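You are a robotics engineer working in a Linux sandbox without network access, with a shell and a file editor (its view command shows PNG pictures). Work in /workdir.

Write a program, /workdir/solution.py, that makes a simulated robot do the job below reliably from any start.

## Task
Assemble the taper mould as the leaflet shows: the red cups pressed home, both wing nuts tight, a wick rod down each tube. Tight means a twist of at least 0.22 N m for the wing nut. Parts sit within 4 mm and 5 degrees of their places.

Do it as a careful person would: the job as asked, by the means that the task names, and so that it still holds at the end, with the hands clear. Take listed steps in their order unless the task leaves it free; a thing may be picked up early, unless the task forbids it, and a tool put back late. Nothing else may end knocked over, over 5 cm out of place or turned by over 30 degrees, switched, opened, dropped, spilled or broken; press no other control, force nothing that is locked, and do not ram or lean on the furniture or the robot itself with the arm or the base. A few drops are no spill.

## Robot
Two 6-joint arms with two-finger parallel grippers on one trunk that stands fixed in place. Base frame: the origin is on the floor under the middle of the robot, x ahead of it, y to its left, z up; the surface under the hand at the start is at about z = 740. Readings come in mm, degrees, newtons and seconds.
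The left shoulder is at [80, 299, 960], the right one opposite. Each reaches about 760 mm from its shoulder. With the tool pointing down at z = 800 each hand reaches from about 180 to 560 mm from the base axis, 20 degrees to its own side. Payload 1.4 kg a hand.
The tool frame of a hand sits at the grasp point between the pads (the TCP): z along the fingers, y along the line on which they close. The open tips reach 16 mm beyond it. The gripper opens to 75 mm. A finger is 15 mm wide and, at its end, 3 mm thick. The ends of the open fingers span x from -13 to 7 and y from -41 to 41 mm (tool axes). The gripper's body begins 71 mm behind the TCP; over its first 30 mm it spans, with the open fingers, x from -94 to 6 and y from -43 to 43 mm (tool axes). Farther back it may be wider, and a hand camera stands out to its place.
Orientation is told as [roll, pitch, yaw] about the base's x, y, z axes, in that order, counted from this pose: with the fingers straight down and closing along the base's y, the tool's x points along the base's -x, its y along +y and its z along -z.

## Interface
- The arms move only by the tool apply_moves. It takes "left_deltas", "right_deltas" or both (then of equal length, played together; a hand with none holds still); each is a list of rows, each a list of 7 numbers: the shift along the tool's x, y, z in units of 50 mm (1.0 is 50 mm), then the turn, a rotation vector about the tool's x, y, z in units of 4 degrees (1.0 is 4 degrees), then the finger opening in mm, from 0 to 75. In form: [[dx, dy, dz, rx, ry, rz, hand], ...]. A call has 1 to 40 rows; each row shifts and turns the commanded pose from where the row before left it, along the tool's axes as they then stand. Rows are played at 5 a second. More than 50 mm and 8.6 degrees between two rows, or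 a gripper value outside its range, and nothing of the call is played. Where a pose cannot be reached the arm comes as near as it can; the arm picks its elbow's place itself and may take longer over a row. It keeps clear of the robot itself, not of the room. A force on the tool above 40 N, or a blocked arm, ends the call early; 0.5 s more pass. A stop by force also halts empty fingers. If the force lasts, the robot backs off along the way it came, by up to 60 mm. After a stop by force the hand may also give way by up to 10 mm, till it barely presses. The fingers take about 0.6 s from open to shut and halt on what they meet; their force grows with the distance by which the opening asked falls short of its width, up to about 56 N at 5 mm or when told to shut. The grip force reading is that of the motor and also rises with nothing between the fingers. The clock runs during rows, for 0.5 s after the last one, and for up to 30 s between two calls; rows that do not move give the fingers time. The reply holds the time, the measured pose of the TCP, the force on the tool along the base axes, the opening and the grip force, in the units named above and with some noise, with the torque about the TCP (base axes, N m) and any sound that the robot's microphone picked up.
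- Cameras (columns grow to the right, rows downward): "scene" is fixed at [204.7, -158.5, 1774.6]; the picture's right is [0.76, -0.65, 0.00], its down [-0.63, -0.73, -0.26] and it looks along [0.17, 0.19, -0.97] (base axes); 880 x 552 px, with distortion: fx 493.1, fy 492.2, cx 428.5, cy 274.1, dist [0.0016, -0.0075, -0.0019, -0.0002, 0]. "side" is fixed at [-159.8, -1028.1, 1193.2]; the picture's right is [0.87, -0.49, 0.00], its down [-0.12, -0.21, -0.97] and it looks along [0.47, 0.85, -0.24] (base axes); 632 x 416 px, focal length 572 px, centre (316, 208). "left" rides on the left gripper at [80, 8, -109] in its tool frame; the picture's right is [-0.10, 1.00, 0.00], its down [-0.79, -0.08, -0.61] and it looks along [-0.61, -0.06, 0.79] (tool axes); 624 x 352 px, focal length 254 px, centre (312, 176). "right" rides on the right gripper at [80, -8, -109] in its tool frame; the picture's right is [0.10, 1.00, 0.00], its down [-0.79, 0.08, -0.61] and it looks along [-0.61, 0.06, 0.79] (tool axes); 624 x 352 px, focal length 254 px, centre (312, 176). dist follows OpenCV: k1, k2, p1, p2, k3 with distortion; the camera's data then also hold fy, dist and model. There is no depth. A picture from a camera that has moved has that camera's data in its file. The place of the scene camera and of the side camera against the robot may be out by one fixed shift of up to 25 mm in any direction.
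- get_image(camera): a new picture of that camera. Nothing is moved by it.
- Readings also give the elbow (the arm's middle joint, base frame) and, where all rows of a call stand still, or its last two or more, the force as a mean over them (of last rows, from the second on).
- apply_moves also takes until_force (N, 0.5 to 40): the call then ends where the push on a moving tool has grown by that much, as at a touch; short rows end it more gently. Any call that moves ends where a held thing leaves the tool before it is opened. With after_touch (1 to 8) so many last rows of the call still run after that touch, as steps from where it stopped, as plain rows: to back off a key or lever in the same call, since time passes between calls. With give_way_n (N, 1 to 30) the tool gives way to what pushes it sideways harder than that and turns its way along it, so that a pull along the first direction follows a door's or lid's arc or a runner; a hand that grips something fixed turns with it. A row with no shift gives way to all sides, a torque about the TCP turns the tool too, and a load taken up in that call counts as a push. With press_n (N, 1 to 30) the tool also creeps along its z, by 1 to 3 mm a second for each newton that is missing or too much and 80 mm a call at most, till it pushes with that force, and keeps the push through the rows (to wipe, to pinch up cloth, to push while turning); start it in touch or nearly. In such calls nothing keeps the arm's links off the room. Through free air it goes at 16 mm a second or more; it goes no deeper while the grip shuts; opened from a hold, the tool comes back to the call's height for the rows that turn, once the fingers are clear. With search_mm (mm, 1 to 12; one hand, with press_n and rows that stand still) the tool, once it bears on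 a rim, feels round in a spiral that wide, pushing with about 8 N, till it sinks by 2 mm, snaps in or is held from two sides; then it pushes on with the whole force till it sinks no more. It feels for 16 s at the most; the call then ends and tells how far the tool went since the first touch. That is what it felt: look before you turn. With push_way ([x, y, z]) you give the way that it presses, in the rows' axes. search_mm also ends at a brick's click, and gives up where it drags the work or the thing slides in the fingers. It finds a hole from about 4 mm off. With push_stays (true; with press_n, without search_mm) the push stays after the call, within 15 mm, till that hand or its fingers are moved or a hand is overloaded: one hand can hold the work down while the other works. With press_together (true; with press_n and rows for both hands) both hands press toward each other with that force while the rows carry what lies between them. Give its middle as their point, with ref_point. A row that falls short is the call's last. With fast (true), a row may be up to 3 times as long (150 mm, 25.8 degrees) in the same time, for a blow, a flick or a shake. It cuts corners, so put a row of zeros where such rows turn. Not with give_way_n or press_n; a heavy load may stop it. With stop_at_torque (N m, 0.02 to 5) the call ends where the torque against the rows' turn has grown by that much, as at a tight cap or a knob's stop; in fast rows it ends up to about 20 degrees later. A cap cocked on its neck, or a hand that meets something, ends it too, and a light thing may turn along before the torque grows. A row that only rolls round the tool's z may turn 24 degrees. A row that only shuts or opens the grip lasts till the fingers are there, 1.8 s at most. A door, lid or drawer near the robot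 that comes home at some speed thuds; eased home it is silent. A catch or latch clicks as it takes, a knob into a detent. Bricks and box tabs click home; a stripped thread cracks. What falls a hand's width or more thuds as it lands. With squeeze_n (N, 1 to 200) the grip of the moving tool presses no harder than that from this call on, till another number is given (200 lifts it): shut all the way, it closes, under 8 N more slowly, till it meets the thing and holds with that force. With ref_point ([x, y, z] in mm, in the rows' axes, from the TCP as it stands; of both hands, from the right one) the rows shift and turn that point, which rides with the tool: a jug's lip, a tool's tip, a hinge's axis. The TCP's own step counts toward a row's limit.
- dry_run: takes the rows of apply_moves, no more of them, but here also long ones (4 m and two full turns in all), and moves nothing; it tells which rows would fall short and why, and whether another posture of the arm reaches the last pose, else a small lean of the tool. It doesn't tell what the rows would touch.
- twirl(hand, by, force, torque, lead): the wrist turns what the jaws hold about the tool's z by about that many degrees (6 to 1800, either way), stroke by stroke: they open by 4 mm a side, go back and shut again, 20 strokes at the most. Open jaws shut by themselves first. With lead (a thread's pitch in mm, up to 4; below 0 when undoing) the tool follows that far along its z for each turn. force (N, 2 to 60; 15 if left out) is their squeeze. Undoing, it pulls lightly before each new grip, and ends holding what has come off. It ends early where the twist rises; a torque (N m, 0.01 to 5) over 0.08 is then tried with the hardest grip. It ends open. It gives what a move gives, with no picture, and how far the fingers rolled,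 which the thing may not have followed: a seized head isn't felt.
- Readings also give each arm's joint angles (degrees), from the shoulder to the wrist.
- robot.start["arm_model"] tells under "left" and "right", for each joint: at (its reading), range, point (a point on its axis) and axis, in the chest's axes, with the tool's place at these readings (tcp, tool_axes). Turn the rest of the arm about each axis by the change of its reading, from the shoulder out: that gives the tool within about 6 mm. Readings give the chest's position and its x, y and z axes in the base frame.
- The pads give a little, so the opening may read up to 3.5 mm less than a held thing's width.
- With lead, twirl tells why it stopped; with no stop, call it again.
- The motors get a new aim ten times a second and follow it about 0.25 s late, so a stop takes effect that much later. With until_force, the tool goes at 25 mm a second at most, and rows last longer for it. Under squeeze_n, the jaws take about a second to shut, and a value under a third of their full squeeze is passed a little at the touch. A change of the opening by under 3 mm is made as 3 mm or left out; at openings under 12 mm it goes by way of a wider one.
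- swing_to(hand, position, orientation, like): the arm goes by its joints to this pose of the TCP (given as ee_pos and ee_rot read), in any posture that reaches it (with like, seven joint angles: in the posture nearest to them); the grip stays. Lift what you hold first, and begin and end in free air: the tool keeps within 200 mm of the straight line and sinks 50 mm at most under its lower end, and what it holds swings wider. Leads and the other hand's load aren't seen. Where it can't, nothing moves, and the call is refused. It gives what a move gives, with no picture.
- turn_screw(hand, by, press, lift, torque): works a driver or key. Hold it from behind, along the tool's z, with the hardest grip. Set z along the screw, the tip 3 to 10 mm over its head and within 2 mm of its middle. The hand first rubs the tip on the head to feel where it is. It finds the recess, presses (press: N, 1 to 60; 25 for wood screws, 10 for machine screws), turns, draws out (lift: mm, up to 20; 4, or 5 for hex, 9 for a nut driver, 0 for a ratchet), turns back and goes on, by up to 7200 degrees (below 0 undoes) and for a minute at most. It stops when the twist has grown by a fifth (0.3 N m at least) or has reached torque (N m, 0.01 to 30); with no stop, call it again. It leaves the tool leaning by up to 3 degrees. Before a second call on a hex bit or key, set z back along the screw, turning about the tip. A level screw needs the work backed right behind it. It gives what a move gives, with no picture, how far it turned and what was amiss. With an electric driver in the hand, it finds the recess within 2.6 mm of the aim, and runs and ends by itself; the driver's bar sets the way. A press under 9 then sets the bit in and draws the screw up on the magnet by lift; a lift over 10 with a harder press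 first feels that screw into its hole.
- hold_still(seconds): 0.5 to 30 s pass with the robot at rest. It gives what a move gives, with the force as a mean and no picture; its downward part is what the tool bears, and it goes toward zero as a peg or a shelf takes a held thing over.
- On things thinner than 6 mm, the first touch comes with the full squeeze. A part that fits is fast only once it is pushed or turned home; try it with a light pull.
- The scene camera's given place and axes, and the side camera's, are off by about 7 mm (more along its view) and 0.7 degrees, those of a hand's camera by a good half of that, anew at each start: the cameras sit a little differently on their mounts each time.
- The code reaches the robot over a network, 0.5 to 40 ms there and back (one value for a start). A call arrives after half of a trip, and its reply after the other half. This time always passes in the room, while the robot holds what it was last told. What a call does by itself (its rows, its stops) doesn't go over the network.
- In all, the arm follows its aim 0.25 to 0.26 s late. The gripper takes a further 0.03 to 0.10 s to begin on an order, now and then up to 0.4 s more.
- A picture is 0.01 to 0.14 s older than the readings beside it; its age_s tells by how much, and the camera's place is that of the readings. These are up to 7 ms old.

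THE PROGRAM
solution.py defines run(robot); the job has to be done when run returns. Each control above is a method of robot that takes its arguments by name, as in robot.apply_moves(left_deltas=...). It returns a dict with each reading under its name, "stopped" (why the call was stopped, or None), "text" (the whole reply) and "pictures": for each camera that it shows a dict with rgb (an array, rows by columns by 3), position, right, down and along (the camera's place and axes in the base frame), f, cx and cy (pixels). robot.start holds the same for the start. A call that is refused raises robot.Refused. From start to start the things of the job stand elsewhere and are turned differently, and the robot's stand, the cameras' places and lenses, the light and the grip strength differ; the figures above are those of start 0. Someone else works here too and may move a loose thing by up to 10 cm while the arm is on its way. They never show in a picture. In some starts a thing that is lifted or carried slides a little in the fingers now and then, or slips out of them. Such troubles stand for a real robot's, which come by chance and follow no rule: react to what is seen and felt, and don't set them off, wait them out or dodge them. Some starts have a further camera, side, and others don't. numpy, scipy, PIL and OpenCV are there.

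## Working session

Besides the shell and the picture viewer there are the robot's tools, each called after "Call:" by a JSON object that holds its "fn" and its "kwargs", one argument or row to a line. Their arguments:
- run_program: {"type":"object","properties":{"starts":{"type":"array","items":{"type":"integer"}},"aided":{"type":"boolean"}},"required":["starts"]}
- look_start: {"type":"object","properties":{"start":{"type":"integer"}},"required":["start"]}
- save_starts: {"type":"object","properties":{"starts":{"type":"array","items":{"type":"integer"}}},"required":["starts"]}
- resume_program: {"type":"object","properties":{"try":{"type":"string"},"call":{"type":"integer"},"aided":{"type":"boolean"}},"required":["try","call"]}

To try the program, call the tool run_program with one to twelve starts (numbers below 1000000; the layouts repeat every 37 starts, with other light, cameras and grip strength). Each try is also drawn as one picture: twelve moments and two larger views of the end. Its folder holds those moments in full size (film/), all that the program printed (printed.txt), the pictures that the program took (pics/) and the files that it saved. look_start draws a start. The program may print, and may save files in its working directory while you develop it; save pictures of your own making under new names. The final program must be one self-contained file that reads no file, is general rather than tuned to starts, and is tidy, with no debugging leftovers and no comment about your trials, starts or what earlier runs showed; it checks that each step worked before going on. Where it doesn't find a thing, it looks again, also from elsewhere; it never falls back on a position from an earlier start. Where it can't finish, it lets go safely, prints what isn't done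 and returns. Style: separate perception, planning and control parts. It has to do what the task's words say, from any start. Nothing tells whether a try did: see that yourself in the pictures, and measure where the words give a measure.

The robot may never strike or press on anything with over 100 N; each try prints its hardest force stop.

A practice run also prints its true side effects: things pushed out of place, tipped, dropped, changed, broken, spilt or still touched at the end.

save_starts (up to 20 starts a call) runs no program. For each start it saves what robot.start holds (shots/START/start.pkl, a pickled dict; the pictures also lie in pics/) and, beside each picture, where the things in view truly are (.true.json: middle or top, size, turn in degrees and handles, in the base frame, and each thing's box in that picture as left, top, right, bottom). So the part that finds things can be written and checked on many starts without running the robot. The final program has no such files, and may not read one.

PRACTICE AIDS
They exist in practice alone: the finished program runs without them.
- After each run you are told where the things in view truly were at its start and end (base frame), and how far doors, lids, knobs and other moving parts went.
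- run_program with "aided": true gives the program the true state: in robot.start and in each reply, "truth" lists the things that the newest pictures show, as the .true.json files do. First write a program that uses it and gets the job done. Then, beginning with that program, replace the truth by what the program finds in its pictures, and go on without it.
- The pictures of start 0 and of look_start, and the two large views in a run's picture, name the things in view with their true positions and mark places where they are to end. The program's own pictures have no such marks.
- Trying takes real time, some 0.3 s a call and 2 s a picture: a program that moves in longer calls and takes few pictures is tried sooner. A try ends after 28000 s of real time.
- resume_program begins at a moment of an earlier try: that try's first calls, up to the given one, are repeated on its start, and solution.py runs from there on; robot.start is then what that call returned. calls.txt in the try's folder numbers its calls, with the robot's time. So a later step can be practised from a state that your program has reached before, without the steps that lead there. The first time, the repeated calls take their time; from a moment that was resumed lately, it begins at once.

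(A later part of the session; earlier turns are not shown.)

```bash
cd /workdir; cat dev/src/p_job.py; cat dev/src/n_hand.py
```

```text
# ======================================================================================================
# The job
# ======================================================================================================

# Where each hand looks first, for the left one: the TCP's place, then the tool's tilt and roll in degrees.
SURVEY = (((-60, 260, 960), 0, 0), ((-20, 300, 960), 0, -90), ((-20, 300, 950), 5, 80), ((-40, 60, 950), 10, 0),
          ((-20, 60, 940), 15, -60), ((-60, 0, 930), 25, 50), ((-40, 150, 920), 0, 10))
SEARCH_POINTS = np.stack(grid([-160, 0, 150, 280], [-450, -225, 0, 225, 450], [MAT_TOP]), 1)
CLOSE_LOOKS = [175, 220, 290]


class Job:
    def __init__(self, robot, board):
        self.robot, self.board, self.random = robot, board, np.random.default_rng(0)
        self.workspace = Workspace(self.board, self.random)
        arms = {side: Arm(robot, side, self.board, self.random) for side in SIDES}
        self.planner = Planner(self.workspace, {side: arm.model for side, arm in arms.items()})
        self.hands = {side: Hand(arm, self.workspace, self.planner) for side, arm in arms.items()}
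        self.unsurveyed = list(SIDES)

    def hand(self, side):
        """The hand of a side, with the other one out of its way."""
        for other in self.hands.values():
            if other.arm.side != side:
                other.park()
        return self.hands[side]

    def overview(self):
        for hand in self.hands.values():
            hand.park()
        view = View(self.robot.get_image(camera="scene")["pictures"]["scene"], invert(self.board))
        for hand in self.hands.values():
            arm = hand.arm
            view.hide(link_pieces(arm.model.shoulder(), chain(arm.joints)[0]), 4)
            view.hide([carry(arm.tool, piece) for piece in hand_pieces(arm.width) + camera_pieces(arm.model.seat())], 4)
        view.camera = fit_camera([view], board_edges, view.camera, spread(20, 1.5), (10, 6, 3, 3)).frame
        if self.workspace.prepare(view, "scene"):
            self.workspace.take_in(view)

    def survey(self, side):
        hand, mirror = self.hand(side), SIDES[side]
        model = hand.arm.model
        for place, tilt, roll in SURVEY:
            place = np.array(place) * (1, mirror, 1)
            x, y, _ = place - pos(model.shoulder())
            rotation = about(EZ, np.arctan2(y, x)) @ about(EY, -tilt * DEG) @ about(EZ, mirror * roll * DEG)
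            hand.travel(raised(model.solve(pose(rotation @ FINGERS_DOWN, place))[0], np.array(0.0)), WIDE_OPEN)
            hand.observe()

    def inspect(self, point, poorness, distances, but=None):
        """Looks at a point from the best side that a hand can get to, and gives the view."""
        side, joints = self.planner.viewpoint(point, poorness, self.workspace.screens(but), distances)
        if side is None:
            return None
        hand = self.hand(side)
        hand.travel(joints, WIDE_OPEN)
        return hand.observe()

    def examine(self, part):
        """Takes a close look at a part from some other side."""
        way = unit(EZ + 0.7 * heading(self.random.uniform(0, 2 * np.pi)))
        return self.inspect(part.middle, lambda ways: 6 * (1 - ways @ way), CLOSE_LOOKS, part)

    def search(self, kind):
        """Looks for the missing parts of a kind: from high above, where one was last, then all over the table."""
        workspace = self.workspace
        last, workspace.sought = workspace.lost.pop(kind, MAT_TOP * EZ) * (1, 1, 0) + MAT_TOP * EZ, kind
        self.overview()
        for point in [last, *SEARCH_POINTS[np.argsort(norm(SEARCH_POINTS - last))]]:
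            workspace.clearest(kind)
            if not workspace.missing(kind):
                break
            way = unit(EZ + 0.3 * heading(self.random.uniform(0, 2 * np.pi)))
            self.inspect(point, lambda ways: 12 * (1 - ways @ way), [270, 330])
        workspace.lost.pop(kind, None)
        workspace.sought = None

    def fetch(self, kind):
        """Takes the part of a kind that is easiest to go on with; a rod that has fallen comes first."""
        for other in KINDS:
            due = other in self.workspace.lost or (other is kind and not self.workspace.loose(kind))
            if due and self.workspace.missing(other):
                self.search(other)
        if not self.workspace.free_places(kind) or self.workspace.slack():
            return
        parts = self.workspace.clearest(kind)
        if not parts:
            raise Interrupted(f"a {kind.name} is nowhere to be seen")
        fallen = [part for part in parts if kind is ROD and not stands(part, ROD)]
        taking = self.planner.plan_taking(fallen) if fallen else Taking()
        if not np.isfinite(taking.cost) and len(fallen) < len(parts):
            taking = self.planner.plan_taking([part for part in parts if part not in fallen])
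        if not np.isfinite(taking.cost):
            self.examine(parts[self.random.integers(len(parts))])
            raise Interrupted(f"no way to take a {kind.name}")
        part = taking.part
        if kind is CUP and part.assurance < 0.5 and part.tilt > 20 * DEG:
            self.inspect(part.middle, lambda ways: 12 * (1 - abs(ways @ axis_of(part.frame))), CLOSE_LOOKS, part)
        else:
            self.hand(taking.side).take(taking)

    def put(self, hand):
        """Puts a held part into its place, or down for a new grip if it has to be or if this grip fails."""
        side, part = hand.arm.side, hand.part
        handicap = 4 * REGRIP_COST * max(hand.failures - (1 if part.kind in (CUP, TUBE, NUT) else 3), 0)
        putting = self.planner.plan_putting(side, part, hand.grip, handicap) if hand.failures < HOPELESS else Putting()
        if not np.isfinite(putting.cost):
            hand.put_down(self.planner.plan_riddance(side, part, hand.grip))
        elif putting.place is None:
            hand.put_down(putting)
        else:
            hand.insert(putting)

    def press(self, cup):
        taking = self.planner.plan_pressing(self.workspace.mounted(TUBE).get(cup.place, cup))
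        if not np.isfinite(taking.cost):
            raise Interrupted("no way to press the cup")
        self.hand(taking.side).press(taking, cup)

    def tighten(self, nut):
        turning = self.planner.plan_turning(nut)
        if not np.isfinite(turning.cost):
            raise Interrupted("no way to turn the nut")
        NutTurner(self.hand(turning.side), nut, turning).run()

    def take_out(self, part):
        """Takes a rod that only waits in a tube, or a part that sits awry."""
        part.fast = False
        taking = self.planner.plan_taking([part])
        if not np.isfinite(taking.cost):
            raise Interrupted(f"no way to take the {part.kind.name} out")
        self.hand(taking.side).take(taking)

    def step(self, kind):
        """Does the next thing for a kind of part."""
        holders, slack = [hand for hand in self.hands.values() if hand.part], self.workspace.slack()
        unchecked = [part for part in self.workspace.mounted(kind).values() if not part.checked]
        awry = [part for part in unchecked if part.doubts > 1]
        if self.unsurveyed:
            self.survey(self.unsurveyed[0])
            del self.unsurveyed[0]
        elif holders:
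            self.put(holders[0])
        elif awry:
            self.take_out(awry[0])
        elif unchecked:
            self.workspace.confirm(unchecked[0], self.examine(unchecked[0]))
        elif slack:
            {CUP: self.press, NUT: self.tighten, ROD: self.take_out}[slack[0].kind](slack[0])
        else:
            self.fetch(kind)

    def left(self, kind):
        """How many parts of a kind are still to do."""
        return kind.count - sum(part.checked and not part.slack for part in self.workspace.mounted(kind).values())

    def recover(self):
        for hand in self.hands.values():
            if not hand.parked:
                hand.recover()

    def mount(self, kind):
        """Mounts all parts of a kind, and gets clear after each mishap. Tells whether that was done."""
        steps, mishaps = 0, 0
        while self.left(kind) and steps < 40 + 20 * kind.count and mishaps < 20 + 6 * kind.count:
            steps += 1
            try:
                self.step(kind)
            except Interrupted as mishap:
                print(f"Trying again: {mishap}.")
                mishaps += 1
                self.recover()
        return not self.left(kind)

    def begin(self):
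        for hand in self.hands.values():
            hand.arm.anchor()
        self.overview()

    def end(self):
        """Leaves the hands empty and clear of the work."""
        for hand in sorted(self.hands.values(), key=lambda hand: hand.part is None):
            for _ in range(3):
                try:
                    if hand.part:
                        hand.put_down(self.planner.plan_riddance(hand.arm.side, hand.part, hand.grip))
                    hand.park()
                except Interrupted:
                    hand.recover()


def look_for_board(robot):
    for camera in ("scene", "scene", "left", "right"):
        board = find_board(robot.get_image(camera=camera)["pictures"][camera])
        if board is not None:
            return board
    return None


def run(robot):
    board = look_for_board(robot)
    if board is None:
        print("Nothing is done: the board with the mould is nowhere to be seen.")
        return
    job = Job(robot, board)
    try:
        job.begin()
        all(job.mount(kind) for kind in ORDER)
    finally:
        job.end()
    undone = [f"{job.left(kind)} x {kind.name}" for kind in ORDER if job.left(kind)]
    print("Not done: " + ", ".join(undone) if undone else "The mould is assembled.")
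# ======================================================================================================
# Control: handling parts
# ======================================================================================================

SQUEEZE = {CUP: 5, TUBE: 25, PLATE: 45, NUT: 25, ROD: 20}
# A part is lowered in stages: the height over its place that is aimed at, and the one that shows that it is past a rim.
STAGES = {CUP: ((0, 5),), TUBE: ((5, 9), (-3, 3)), PLATE: ((15, 20), (-3, 3.5)), NUT: ((-2, 5),),
          ROD: ((88, 93), (-3, 3 + ROD_FALL))}
STIRS = (0, 2.0, 3.0, 4.5, 6.0)
PUSHES = (22, 28, 33, 38, 43)  # N, as reckoned from the joints' stiffness
SLID = {CUP: 6.0, TUBE: 4.5, PLATE: 3.0, NUT: 1.0, ROD: 5.0}  # the least shift in the fingers that a picture can tell
TUBE_SLIDE = 30.0  # how far a tube may slide along its length in the fingers
HOPELESS = 5  # the number of failures at which a grip is given up
FINGERTIPS = (0, 0, 10)
PARKED = np.array([65, -10, 0, 0, 0, 0]) * DEG


class Hand:
    """An arm at work: it travels, looks, takes parts and puts them down."""

    def __init__(self, arm, workspace, planner):
        self.arm, self.workspace, self.planner = arm, workspace, planner
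        self.part = self.grip = self.place = None
        self.parked, self.failures = False, 0

    def slide(self, goal, speed=10.0):
        check(self.arm.follow(self.arm.line(goal), speed))

    def rise(self, height, speed=12.0):
        self.slide(shifted(self.arm.tool, height * EZ), speed)

    @property
    def leeway(self):
        """How far the held part may stick out beyond where it is thought to be."""
        return TUBE_SLIDE * (self.part.kind is TUBE)

    def load(self):
        """The points that the held part may take up, in the tool's frame."""
        if not self.part:
            return np.zeros((0, 3))
        points = self.part.kind.wires
        return carry(invert(self.grip), points * (1, 1, 1 + self.leeway / abs(points[:, 2]).max()))

    def travel(self, joints, opening=None):
        arm = self.arm
        if not arm.command_known:
            arm.anchor()
        width = max(arm.width, opening or 0)
        path = route(arm.model, arm.joints, joints, width, self.load(), self.planner.obstacles())
        self.parked = False
        check(arm.follow(path, 26 if self.part else 34, opening))

    def hover(self, tool, height, opening=None):
        self.travel(raised(self.arm.model.solve(tool)[0], np.array(height)), opening)

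    def park(self):
        if not self.parked:
            self.travel(PARKED * (SIDES[self.arm.side], 1, 1, 1, 1, 1))
            self.parked = True

    def observe(self):
        """Takes a picture and learns from it where the arm, what it holds and the other parts are."""
        arm = self.arm
        for _ in range(2):
            view = arm.picture()
            if self.part:
                self.follow_part(view)
                view.hide([carry(arm.tool @ invert(self.grip), piece) for piece in self.part.kind.pieces], 8)
            unhidden = view.free.copy()
            view.hide(self.workspace.pieces_in_mould(), 1)
            if arm.locate(view) and self.workspace.prepare(view, arm.side):
                self.workspace.take_in(view)
                view = copy.copy(view)
                view.free = unhidden
                return view
            check(arm.rest(2))
        return None

    def follow_part(self, view):
        """Takes note if a view shows that the held part has moved in the fingers."""
        kind, frame = self.part.kind, invert(self.grip)
        if self.arm.width < 0.6 * widths(kind, self.grip) - 2:
            self.failures += 1
        fit = fit_held(view, self.arm.model.seat(), kind, frame, self.arm.width)
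        view.held = fit
        if fit.share > 0.55 and norm(carry(fit.frame, kind.vertices) - carry(frame, kind.vertices)).max() > SLID[kind]:
            self.grip = invert(fit.frame)

    def watch(self):
        """Looks, and gives up the move under way if the held part has shifted too much for its plan."""
        grip = self.grip
        self.observe()
        change = difference(self.grip, grip)
        if norm(change[:3]) > 8 + self.leeway or norm(change[3:]) > 8 * DEG:
            raise Interrupted(f"the {self.part.kind.name} has shifted in the fingers")

    def hold(self, part, grip):
        self.part = self.workspace.held = part
        self.grip, self.failures = grip, 0

    def listen(self):
        """A pop tells that a tube has drawn its cup out of the socket."""
        if self.arm.heard("pop"):
            for place, cup in self.workspace.mounted(CUP).items():
                cup.fast &= self.place not in (place, None)

    def recover(self):
        """Gets back into free air after a move that went wrong."""
        arm = self.arm
        arm.rest(5)
        self.failures += 1
        if self.part and arm.width < 1.2:
            self.part.frame = arm.tool @ invert(self.grip)
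            self.workspace.disturb(self.part)
            self.workspace.lose(self.part)
            self.hold(None, None)
        if not self.part and arm.opening < arm.width - 1:
            arm.rest(opening=arm.width + 2 * RELEASE_ROOM)
        arm.follow(arm.line(shifted(arm.tool, 35 * EZ)), 12)
        self.listen()

    def shut(self, squeeze):
        """Shuts the fingers and gives their opening. A part that shifts between them may stop the first try."""
        if self.arm.rest(opening=0, squeeze_n=squeeze):
            check(self.arm.rest(4))
        return self.arm.width

    def grasp(self, plan):
        arm, part = self.arm, plan.part
        for height in (75.0, 28.0)[part.place is not None:]:
            self.hover(plan.tool, height, plan.opening)
            view = self.observe()
            if part.place is not None:
                self.workspace.confirm(part, view)
            plan = self.planner.revised(plan)
        low = part.place is None and tip_clearance(plan.tool, plan.opening) < 2.5
        arm.settle(shifted(plan.tool, (9 if part.kind is NUT else 16) * EZ), FINGERTIPS, tolerance=1.0, tries=3)
        self.workspace.disturb(part)
        arm.sink(shifted(plan.tool, -(4 if low else 0 if stands(part, ROD) else 1) * EZ), FINGERTIPS, step=3.0)
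        width = self.shut(SQUEEZE[part.kind])
        as_meant = -(10 if part.kind is CUP else 5) < width - widths(part.kind, plan.grip) < 4 and width > 1.2
        somehow = part.kind in (NUT, ROD) and not stands(part, ROD) and width > 6
        if not (as_meant or somehow):
            arm.rest(opening=plan.opening)
            part.checked = False
            if part.place is None:
                self.workspace.lose(part)
            raise Interrupted(f"the fingers shut to {width} mm on the {part.kind.name}")
        self.workspace.parts.remove(part)
        self.hold(part, displaced(plan.grip, plan.tool, arm.tool))
        self.place, part.place, self.failures = part.place, None, 0 if as_meant else HOPELESS

    def take(self, plan):
        self.grasp(plan)
        self.observe()
        self.rise(lift_height(self.part))

    def let_go(self, place=None):
        arm, part = self.arm, self.part
        part.frame, part.views, part.place = arm.tool @ invert(self.grip), [], place
        part.checked, part.doubts = False, 0
        check(arm.rest(opening=max(widths(part.kind, self.grip), arm.width) + 2 * RELEASE_ROOM))
        self.workspace.parts.append(part)
        self.hold(None, None)
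        return part

    def put_down(self, plan):
        self.hover(plan.goal @ self.grip, lift_height(Part(self.part.kind, plan.goal)))
        self.watch()
        self.arm.settle(shifted(plan.goal, 10 * EZ) @ self.grip, tolerance=1.5, tries=1)
        self.arm.sink(shifted(plan.goal, -2.5 * EZ) @ self.grip)
        self.planner.used_rests.append(plan.goal)
        part = self.let_go()
        self.workspace.disturb(part)
        part.frame = lowered(part.kind, levelled(part.kind, part.frame))
        self.rise(30)

    def foot(self):
        """The middle of the held part's lower end, in the tool's frame."""
        return carry(invert(self.grip), self.part.kind.vertices[:, 2].min() * EZ)

    def aim(self, goal):
        """Brings the held part right above its place."""
        arm, height = self.arm, ENTRY[self.part.kind]
        self.hover(goal @ self.grip, height + 6 + self.leeway)
        self.watch()
        if self.leeway:
            self.slide(shifted(goal, (height + 4) * EZ) @ self.grip)
        for _ in range(2):
            arm.settle(shifted(goal, height * EZ) @ self.grip, self.foot())
            self.watch()
            if arm.miss(shifted(goal, height * EZ) @ self.grip, self.foot()) < 1.0:
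                break

    def height_over(self, goal):
        """How much of the way down to a pose the held part still has to go, at its highest corner."""
        ends = self.part.kind.vertices * (1, 1, 0) * (self.part.kind is PLATE)
        return (carry(self.arm.tool @ invert(self.grip), ends) - carry(goal, ends))[:, 2].max()

    def stir(self, goal, radius):
        """Rubs the held part round on the rim that it bears on, so that it drops in."""
        angles = np.linspace(0, 3 * np.pi, 32)
        radii = radius * np.interp(angles, np.array([0, 0.4, 2.4, 3]) * np.pi, [0, 1, 1, 0])
        steps = np.zeros((len(angles), 6))
        steps[:, :3] = radii[:, None] * heading(angles) + (self.height_over(goal) - 0.7) * EZ
        steps[:, 5] = (self.part.kind is PLATE) * radii * np.sin(2.5 * angles) / STUDS[1]
        self.arm.creep(nudged(goal, steps) @ self.grip, self.foot(), weight=1.6)

    def centre_flag(self, goal):
        """Brings the held rod's flag right over its tube, since one that slides in off the middle turns."""
        tool = shifted(goal, 11 * EZ) @ self.grip
        self.arm.sink(tool, self.foot(), 8.0)
        self.arm.settle(tool, FINGERTIPS, tolerance=1.0, tries=2)

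    def lower_in(self, goal):
        """Lowers the held part into its place, and feels for the way wherever it sticks."""
        kind = self.part.kind
        for depth, limit in STAGES[kind]:
            if kind is ROD and depth < 0:
                self.centre_flag(goal)
            for radius in STIRS:
                if radius:
                    self.stir(goal, radius)
                self.arm.sink(shifted(goal, depth * EZ) @ self.grip, self.foot(), 4.0 if kind is ROD else 2.0)
                if self.height_over(goal) > limit and radius > 2 and kind in (CUP, TUBE):
                    check(self.arm.push(2.5 * radius, self.foot()))
                if self.height_over(goal) < limit:
                    break
            else:
                raise Interrupted(f"the {kind.name} doesn't go in")
        self.observe()
        askew = angle_between(axis_of(self.arm.tool @ invert(self.grip)), EZ) > 12 * DEG
        if askew or self.height_over(goal) > STAGES[kind][-1][1] + 1.5:
            raise Interrupted(f"the {kind.name} has given way in the fingers")

    def press_home(self, cup):
        """Pushes the held cup, or the tube in it, down with growing force till the cup snaps in."""
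        self.shut(45)
        for force in PUSHES:
            stopped = cup.fast or self.arm.push(force, self.foot(), aslant=0.3)
            cup.fast |= self.arm.heard("snap")
            if stopped:
                break

    def holds_back(self, goal):
        """Whether the held part stays in its place under a light pull."""
        self.arm.creep(shifted(goal, np.array([[2], [4], [6], [8]]) * EZ) @ self.grip, self.foot())
        height = self.height_over(goal)
        self.arm.sink(goal @ self.grip, self.foot())
        return height < 3.5

    def leave(self, goal, place):
        """Lets go of a part that is in its place, and checks that it stays there."""
        part = self.let_go(place)
        part.frame = goal
        self.rise(30)
        self.listen()
        self.workspace.confirm(part, self.observe())

    def insert(self, plan):
        self.place = plan.place
        self.aim(plan.goal)
        self.arm.heard("snap")
        self.lower_in(plan.goal)
        self.listen()
        if self.part.kind in (CUP, TUBE):
            cup = self.workspace.mounted(CUP)[plan.place] if self.part.kind is TUBE else self.part
            cup.fast |= self.arm.heard("snap")
            if not cup.fast and slant(self.arm.tool) < 35 * DEG:
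                self.press_home(cup)
        if self.part.kind is ROD:
            self.part.fast = plan.for_good
        self.planner.used_rests = []
        self.leave(plan.goal, plan.place)

    def press(self, plan, cup):
        """Grips a cup that sits in its socket, or the tube in it, and presses it home.

        One that doesn't snap under the hardest push may have been home already.
        """
        goal, place = plan.part.frame, cup.place
        self.grasp(plan)
        self.press_home(cup)
        cup.fast = cup.fast or (self.height_over(goal) < 2.5 and (self.part is not cup or self.holds_back(goal)))
        if not cup.fast:
            raise Interrupted("the cup doesn't go home")
        self.leave(goal, place)
```

```bash
cd /workdir; cat dev/src/g_workspace.py; cat dev/src/b_shapes.py
```

```text
# ======================================================================================================
# Perception: what is known of the table
# ======================================================================================================

SEATED = 0.6  # the share of its outline that a rod or a nut shows at least when it sits right
MOST_ROD_TURN = 3.5 * DEG


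class Interrupted(Exception):
    """A step didn't go as planned."""


class Workspace:
    """The parts that lie about or sit in the mould, kept up to date from every picture."""

    def __init__(self, board, random):
        self.random, self.platform = random, carry(invert(board), PLATFORM)
        self.parts, self.held, self.leaflet, self.views, self.mat_colours = [], None, None, [], {}
        self.lost = {kind: MAT_TOP * EZ for kind in KINDS}  # where to begin a search that is due
        self.sought = None  # the kind that is being searched for

    def loose(self, kind):
        return [part for part in self.parts if part.kind is kind and part.place is None]

    def mounted(self, kind):
        return {part.place: part for part in self.parts if part.kind is kind and part.place is not None}

    def slack(self):
        return [part for part in self.parts if part.slack]

    def free_places(self, kind):
        return [place for place in range(kind.count) if place not in self.mounted(kind)]

    def missing(self, kind):
        return sum(part.kind is kind and not part.doubtful for part in self.parts + [self.held] if part) < kind.count

    def lose(self, part):
        self.lost[part.kind] = part.middle
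        if part in self.parts:
            self.parts.remove(part)

    def pieces(self, but=None):
        return [piece for part in self.parts if part is not but for piece in part.pieces]

    def pieces_in_mould(self):
        return [piece for part in self.parts if part.place is not None for piece in part.pieces]

    def screens(self, but=None):
        return np.r_[FIXED_SCREENS, bounds(self.pieces(but), -1)]

    def prepare(self, view, camera):
        """Readies a view for judging colours. Tells whether that worked."""
        colour = mat_colour(view)
        view.mat_colour = self.mat_colours[camera] = self.mat_colours.get(camera) if colour is None else colour
        if view.mat_colour is not None and self.leaflet is None:
            self.leaflet = find_leaflet(view)
        view.hide((self.leaflet or []) + [self.platform], 4)
        return view.mat_colour is not None

    def disturb(self, part):
        """Forgets the pictures so far, as a part may have moved since."""
        self.views, part.views, part.sharp = [], [], False

    def take_in(self, view):
        """Drops the parts that a new view belies, and adds those that it shows besides."""
        self.views = self.views[-15:] + [view]
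        for part in [part for part in self.parts if part.place is None]:
            share, quality = evidence(view, part, self.screens(part))
            if share > 0.5 and quality < 0.5 and outline_share(view, part, self.screens(part)) > 0.36:
                quality = 0.5
            closest = all(view.scale(part.middle) > 1.2 * other.scale(part.middle) for other in part.views)
            if share > 0.6 and quality < (0.5 if closest else 0.4 if view.scale(part.middle) > 1.1 else 0.15):
                self.lose(part)
            elif share > 0.5 and quality > 0.4:
                self._add_view(part, view)
        self._find_mounted(view)
        self._consider(Part(PLATE, resting_plate()), view)
        for frame in standing_rods(view):
            self._consider(Part(ROD, frame), view)
        for kind in KINDS:
            if self._expects(kind):
                self._seek(kind, view)
        for frame in standing_tubes(view):
            self._consider(Part(TUBE, frame), view)

    def _expects(self, kind):
        """Whether a further part of a kind may lie about. One that seems to be known may yet prove a mistake."""
        held = self.held is not None and self.held.kind is kind
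        return self.missing(kind) if kind is PLATE else len(self.mounted(kind)) + held < kind.count

    def _seek(self, kind, view):
        tried, area = [], SEARCH_AREA if kind is self.sought else WORK_AREA
        for _ in range(10):
            known = self.pieces() + POSTS + [BASE, BLOCK] * (kind in (TUBE, PLATE))
            fresh = [pixel for pixel in blobs(view, kind, known, area) if all(norm(pixel - old) > 3 for old in tried)]
            if not fresh:
                return
            tried.append(fresh[0])
            frame = search_pose(kind, [view], pos(view.camera), view.ray(fresh[0]), self.screens(), self.random)
            self._consider(Part(kind, frame), view)

    def _consider(self, part, view):
        if not self._expects(part.kind) or any(norm(other.middle - part.middle) < 20 for other in self.parts):
            return
        share, quality = evidence(view, part, self.screens())
        if share > 0.35 and quality > 0.5:
            for other in self.views:
                share, quality = evidence(other, part, self.screens())
                if other is view or (share > 0.5 and quality > 0.4):
                    self._add_view(part, other)
            turn_top_up(part)
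            self.parts.append(part)

    @staticmethod
    def _add_view(part, view):
        """Keeps the three views that tell most: close ones, and those from other sides."""
        left, part.views, part.sharp = part.views + [view], [], False
        while left and len(part.views) < 3:
            def worth(candidate):
                apart = [angle_between(pos(candidate.camera) - part.middle, pos(kept.camera) - part.middle)
                         for kept in part.views]
                return candidate.scale(part.middle) * (0.4 + min(apart + [0.6]))
            part.views.append(left.pop(int(np.argmax([worth(candidate) for candidate in left]))))

    def _shown_in_place(self, part, view):
        """How much of a mounted part a view should show, and how well its colour and its outline do show there.

        Takes note of how a nut or a rod is turned, and how high a nut stands.
        """
        screens = self.screens(part)
        if part.kind in (NUT, ROD) and view.shows(part.middle):
            heights = np.linspace(THREAD_END, THREAD_START, 4) if part.kind is NUT else pos(part.frame)[2:]
            yaw, height = grid(np.arange(0, 180, 5) * DEG, heights)
            frames = pose(about(EZ, yaw), np.c_[0 * yaw, 0 * yaw + part.frame[1, 3], height])
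            best = frames[np.argsort(-Patch(view, part.kind, part.middle, screens).scores(frames))[:12]]
            fit = fit_part(Part(part.kind, part.frame, [view]), best, spread((0.6, 0.6, 1.5), (1, 1, 5)), screens)
            height = np.clip(pos(fit.frame)[2], heights[0], heights[-1])
            part.frame = pose(about(EZ, yaw_of(fit.frame)), (0, part.frame[1, 3], height))
        return *evidence(view, part, screens), outline_share(view, part, screens)

    def confirm(self, part, view):
        """Checks in a view that a part sits in its place, and that the flag of a rod stands crosswise."""
        part.checked = False
        share, quality, outline = (0, 0, 0) if view is None else self._shown_in_place(part, view)
        if share > 0.3:
            if quality < 0.2 and outline < 0.3:
                self.lose(part)
                raise Interrupted(f"the {part.kind.name} isn't in its place")
            turned = part.kind is ROD and part.fast and abs(np.sin(yaw_of(part.frame))) > np.sin(MOST_ROD_TURN)
            perched = part.kind is ROD or (part.kind is NUT and pos(part.frame)[2] > THREAD_START - 3)
            part.checked = not (turned or (perched and outline < SEATED))
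            part.doubts = 0 if part.checked else part.doubts + 1

    def _find_mounted(self, view):
        """Looks in their places for missing parts of the kind whose turn it is."""
        for kind in [kind for kind in ORDER if self.free_places(kind)][:1]:
            for place in self.free_places(kind):
                part = Part(kind, PLACES[kind][place], place=place, checked=True)
                if (self.missing(kind) or kind is ROD) and view.shows(part.middle) and view.scale(part.middle) > 0.7:
                    if min(self._shown_in_place(part, view)) > 0.55:
                        self.parts.append(part)

    def sharpen(self, part):
        """Finds a loose part's pose as well as its views allow."""
        kind, screens, before = part.kind, self.screens(part), part.frame
        if part.sharp or not part.views or part not in self.parts:
            return
        if stands(part, ROD):
            starts, doubt = [pose(swing(axis_of(before), EZ) @ rot(before), pos(before))], spread(2, (0.2, 0.2, 10))
        else:
            starts = [before] if stands(part, TUBE) or kind is PLATE else self._likely_poses(part, screens)
            resting = unrest(kind, starts[0]) < {NUT: 0, ROD: 3.5}.get(kind, 9) * DEG
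            starts = [lowered(kind, levelled(kind, starts[0]))] if resting else starts
            doubt = spread((3, 3, 0.3), (0.2, 0.2, 8)) if resting else spread((2, 2, 1.5), 8)
        if kind is TUBE and not stands(part, TUBE):
            starts = [fit_lying_tube(part, starts + [before], screens)]
        fit = fit_part(part, [aligned(kind, start, before) for start in starts], doubt, screens)
        part.frame, part.sharp, part.clarity = aligned(kind, fit.frame, before), True, fit.found / max(fit.sought, 30)
        if kind is CUP:
            turn_top_up(part)
        self.parts = [other for other in self.parts
                      if other is part or other not in self.loose(kind) or other.overlap(part) < 0.3]

    def clearest(self, kind):
        """The loose parts of a kind, their poses sharpened. Of too many, the least clear ones are left out."""
        for part in self.loose(kind):
            self.sharpen(part)
        return sorted(self.loose(kind), key=lambda part: -part.clarity)[:len(self.free_places(kind))]

    def _likely_poses(self, part, screens):
        """The pose that suits the colours best; for a nut, also the best one for each way that it can rest."""
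        eye = pos(part.views[0].camera)
        return [search_pose(part.kind, part.views, eye, part.middle - eye, screens, self.random, rests)
                for rests in [None] + [NUT.rests[:1], NUT.rests[1:2], NUT.rests[2:]] * (part.kind is NUT)]
# ======================================================================================================
# Shapes: the board, the parts and the hand, as convex pieces given by their vertices
# ======================================================================================================


def cylinder(radius, low, high, centre=(0, 0), sides=32):
    ring = radius * heading(np.arange(sides) * 2 * np.pi / sides) + (*centre, 0)
    return np.r_[ring + low * EZ, ring + high * EZ]


def slab(outline, thickness):
    """A flat piece with this outline in x and z."""
    return np.array([(x, y, z) for x, z in outline for y in (-thickness / 2, thickness / 2)], float)


def mirrored(outline):
    return [(-x, z) for x, z in outline]


def faces(piece):
    """The planes round a piece; a point's height over them is negative inside."""
    return np.unique(ConvexHull(piece).equations.round(4), axis=0)


def skin(pieces, step):
    """Points that lie about a step apart just under the surface."""
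    points = []
    for piece in pieces:
        low, high, planes = piece.min(0), piece.max(0), faces(piece)
        counts = np.ceil((high - low) / step)
        inner = np.stack(grid(*(a + (np.arange(n) + 0.5) * (b - a) / n for a, b, n in zip(low, high, counts))), 1)
        height = (inner @ planes[:, :3].T + planes[:, 3]).max(1)
        points.append(inner[(height <= 0) & (height > -step)])
    return np.concatenate(points)


def wireframe(pieces, step):
    """Points along the edges of the pieces, at most a step apart."""
    points = []
    for piece in pieces:
        hull = ConvexHull(piece)
        for face, (triangle, neighbours) in enumerate(zip(hull.simplices, hull.neighbors)):
            for corner, other in enumerate(neighbours):
                if other > face and norm(hull.equations[face] - hull.equations[other]) > 1e-6:
                    a, b = piece[np.delete(triangle, corner)]
                    points.append(np.linspace(a, b, int(norm(b - a) / step) + 2))
    return np.unique(np.concatenate(points).round(2), axis=0)


def bounds(pieces, margin=0.0):
    return np.array([(piece.min(0) - margin, piece.max(0) + margin) for piece in pieces]).reshape(-1, 2, 3)


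TABLE_TOP, MAT_TOP, BASE_TOP, BLOCK_TOP, POST_TOP, STUD_TOP = 740.0, 753.0, 767.0, 777.0, 845.0, 871.0
THREAD_START, THREAD_END, THREAD_PITCH = 866.0, 858.3, 1.25  # heights of a nut's hub
SOCKETS, STUDS, RACK_HOLES = (-78.0, -26.0, 26.0, 78.0), (-132.0, 132.0), (-96.0, -26.0, 44.0, 116.0)
BOARD = corners((-150, -380, TABLE_TOP), (170, 380, MAT_TOP))
MAT = corners((-145, -375, TABLE_TOP), (165, 375, MAT_TOP - 0.8))
BASE = corners((-39.6, -149.6, MAT_TOP), (39.6, 149.6, BASE_TOP - 0.8))
BLOCK = corners((-28, -110, BASE_TOP), (28, 110, BLOCK_TOP))
RACK = corners((-114.7, -333, MAT_TOP), (129.7, -307, 798))
RESTS = [corners((94, y - 5, MAT_TOP), (160, y + 5, 767)) for y in (-102, 102)]
PEGS = [(x, 320, 8.5, 772) for x in (-95, -25, 45, 115)] + [(x, -225, 3, 762) for x in (-39, 59)]
POSTS = [cylinder(radius, BASE_TOP, top, (0, y), 12) for y in STUDS for radius, top in ((8, POST_TOP), (4, STUD_TOP))]

# Colour contrasts: weights of log R, G, B whose sum is lower on the thing than round it.
GREEN, OFF_GREEN, RED, BLUE = (2, -2, 0), (-1, 2, -1), (-1, 1, 0), (1, 0, -1)
BRASS, WOOD, DARK, BRIGHT = (-0.5, -0.5, 1), (-2, 2, 0), (0.4, 0.4, 0.4), (0, 0, -0.8)
LIT_WOOD, HOLE_IN_WOOD, MIRROR = (-0.8, 0, 0), (0.8, 0, 0), (0, 0, -1.2)


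@dataclass(eq=False)
class Kind:
    """A kind of part. Its z is the axis that points up in the finished mould."""

    name: str
    count: int
    colour: tuple
    pieces: list
    rests: list  # the directions of the part that can point up when it lies on something level
    round: bool = False  # alike at any turn about z; the others are alike after half a turn
    grain: float = 3.0  # the size of the smallest features that tell its pose
    coloured: float = 0.94  # the share of its width that shows its colour; a tube's sides mirror the table
    stout: int = None  # how many of its pieces, from the first on, are more than a wire

    def __post_init__(self):
        self.vertices = np.concatenate(self.pieces)
        shown = [piece * (self.coloured, self.coloured, 1) for piece in self.pieces[:self.stout]]
        self.skin = skin(shown, 0.7 * self.grain).astype(np.float32)
        self.wires = wireframe(self.pieces, 6).astype(np.float32)
        self.body = wireframe(self.pieces[:self.stout], 6)
        self.middle = self.skin.mean(0)
        self.radius = norm(self.body - self.middle).max()


@dataclass(eq=False)
class Part:
    kind: Kind
    frame: np.ndarray
    views: list = field(default_factory=list)  # the latest pictures that show it where it is
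    place: int = None  # the number of its place, once it is in the mould
    sharp: bool = False  # whether its pose has been fitted to these views
    assurance: float = 0.0  # how sure it is which end of a cup is the open one, up to 1
    clarity: float = 1.0  # the share of its outline that the views show where it was fitted
    fast: bool = False  # whether a cup has been pressed home, a nut tightened, or a rod put in for good
    checked: bool = False  # whether it has been seen in its place since it was last handled
    doubts: int = 0  # how many looks in a row have shown it there, but not as it should sit

    @property
    def slack(self):
        return self.place is not None and self.kind in (CUP, NUT, ROD) and not self.fast

    @property
    def doubtful(self):
        """A patch of the table's wood may pass for a nut by its colour, but not by its outline."""
        return self.kind is NUT and self.place is None and self.clarity < 0.45

    @property
    def middle(self):
        return carry(self.frame, self.kind.middle)

    @property
    def pieces(self):
        return [carry(self.frame, piece) for piece in self.kind.pieces]

    @property
    def tilt(self):
        return angle_between(axis_of(self.frame), EZ)

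    def overlap(self, other):
        """The share of this part that lies inside another."""
        points = carry(invert(other.frame) @ self.frame, self.kind.skin)
        heights = [(points @ planes[:, :3].T + planes[:, 3]).max(1) for planes in map(faces, other.kind.pieces)]
        return (np.min(heights, 0) < 1).mean()


WING = [(7.9, -2.9), (14.9, 0.2), (18.95, 8.1), (17, 15.4), (11.7, 14.2), (7.3, 6.2)]
HUB = np.r_[cylinder(8.4, -5.3, 0, sides=20)[:20], cylinder(7.2, 0, 6.3, sides=20)[20:]]
FLAG, FLAG_TAB = [(14.9, -7), (14.9, 4.6), (9, 10.65)], [(10.6, -7), (4.9, -14.3)]
PLATE_OUTLINE = [(i * x, j * y) for x, y in ((150, 17), (145, 22)) for i in (-1, 1) for j in (-1, 1)]

CUP = Kind("cup", 4, RED, [cylinder(16, -15, 15)], [EZ, EX], round=True)
TUBE = Kind("tube", 4, BRIGHT, [cylinder(12, -41, 41)], [EZ, EX], round=True, coloured=0.65)
PLATE = Kind("guide plate", 1, BRIGHT, [np.array([(x, y, z) for x, y in PLATE_OUTLINE for z in (-4.0, 4.0)])], [EZ],
             grain=8.0, coloured=1.0)
NUT = Kind("wing nut", 2, BRASS, [HUB, slab(WING, 3.1), slab(mirrored(WING), 3.1)],
           unit([EZ, (0, 0.875, -0.485), (0.27, 0.96, -0.09), (-0.27, 0.96, -0.09)]), grain=2.0, coloured=1.0)
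ROD = Kind("wick rod", 4, BLUE, [slab(FLAG + mirrored(FLAG), 5.5), slab(FLAG_TAB + mirrored(FLAG_TAB), 5),
                                 cylinder(1.5, -103.3, -14, sides=8)], unit([EY, (1, 0, 0.14)]), grain=2.0, stout=2)
KINDS = (PLATE, CUP, ROD, NUT, TUBE)
ORDER = (CUP, TUBE, PLATE, NUT, ROD)  # as on the leaflet
PLACES = {
    CUP: [pose(position=(0, y, BASE_TOP + 15)) for y in SOCKETS],
    TUBE: [pose(position=(0, y, 826.0)) for y in SOCKETS],
    PLATE: [pose(about(EZ, np.pi / 2), (0, 0, POST_TOP + 4))],
    NUT: [pose(position=(0, y, THREAD_START)) for y in STUDS],
    ROD: [pose(position=(0, y, 874.0)) for y in SOCKETS],
}

# A finger by its levels from the tip on: z, the x of its back, its thickness. Its front is flat.
FINGER_LEVELS = ((16, -3, 2.5), (12.5, -7.5, 3), (-12, -30, 7.5), (-50, -64, 25), (-71, -88, 25))
FINGER_FRONT = 6.0
FINGER_PAD = np.array([(x, 0, z) for z, back, _ in FINGER_LEVELS[:3] for x in (back, FINGER_FRONT)])
FINGER_OUTLINE = np.array([(6.18, 21.56, -46), (6.09, 7.54, -12.35), (5.8, 2.94, 14.57), (5.3, 0.35, 16.48),
                           (-7.43, -0.46, 12.56), (-44.06, 1.66, -28)])
HAND_BODY = [corners((-94, -43, -90), (6, 43, -68)), cylinder(32, -196, -90, (-44, 0), 10)]
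WIDE_OPEN = 75.0


def finger_pieces(opening):
    return [np.array([(x, side * (opening / 2 + y), z) for z, back, thickness in levels
                      for x in (back, FINGER_FRONT) for y in (0, thickness)])
            for side in (1, -1) for levels in (FINGER_LEVELS[:3], FINGER_LEVELS[2:])]


def hand_pieces(opening):
    return finger_pieces(opening) + HAND_BODY


def camera_pieces(seat):
    housing = carry(seat, corners((-14, -14, -26), (14, 14, 1)))
    return [housing, np.r_[corners((-20, -7, -124), (-18, 7, -108)), carry(seat, corners((-7, 0, -26), (7, 8, -12)))]]


PLATFORM = corners((-250, -420, 810), (160, 420, 893))


def link_pieces(shoulder, points):
    """Rough boxes round the arm's links, from the points of its joints."""
    cube, joints = corners((-38, -38, -38), (38, 38, 38)), carry(shoulder, points)
    return [np.r_[cube + a, cube + b] for a, b in zip(joints[1:4], joints[2:5])] + [1.6 * cube + joints[4]]
```

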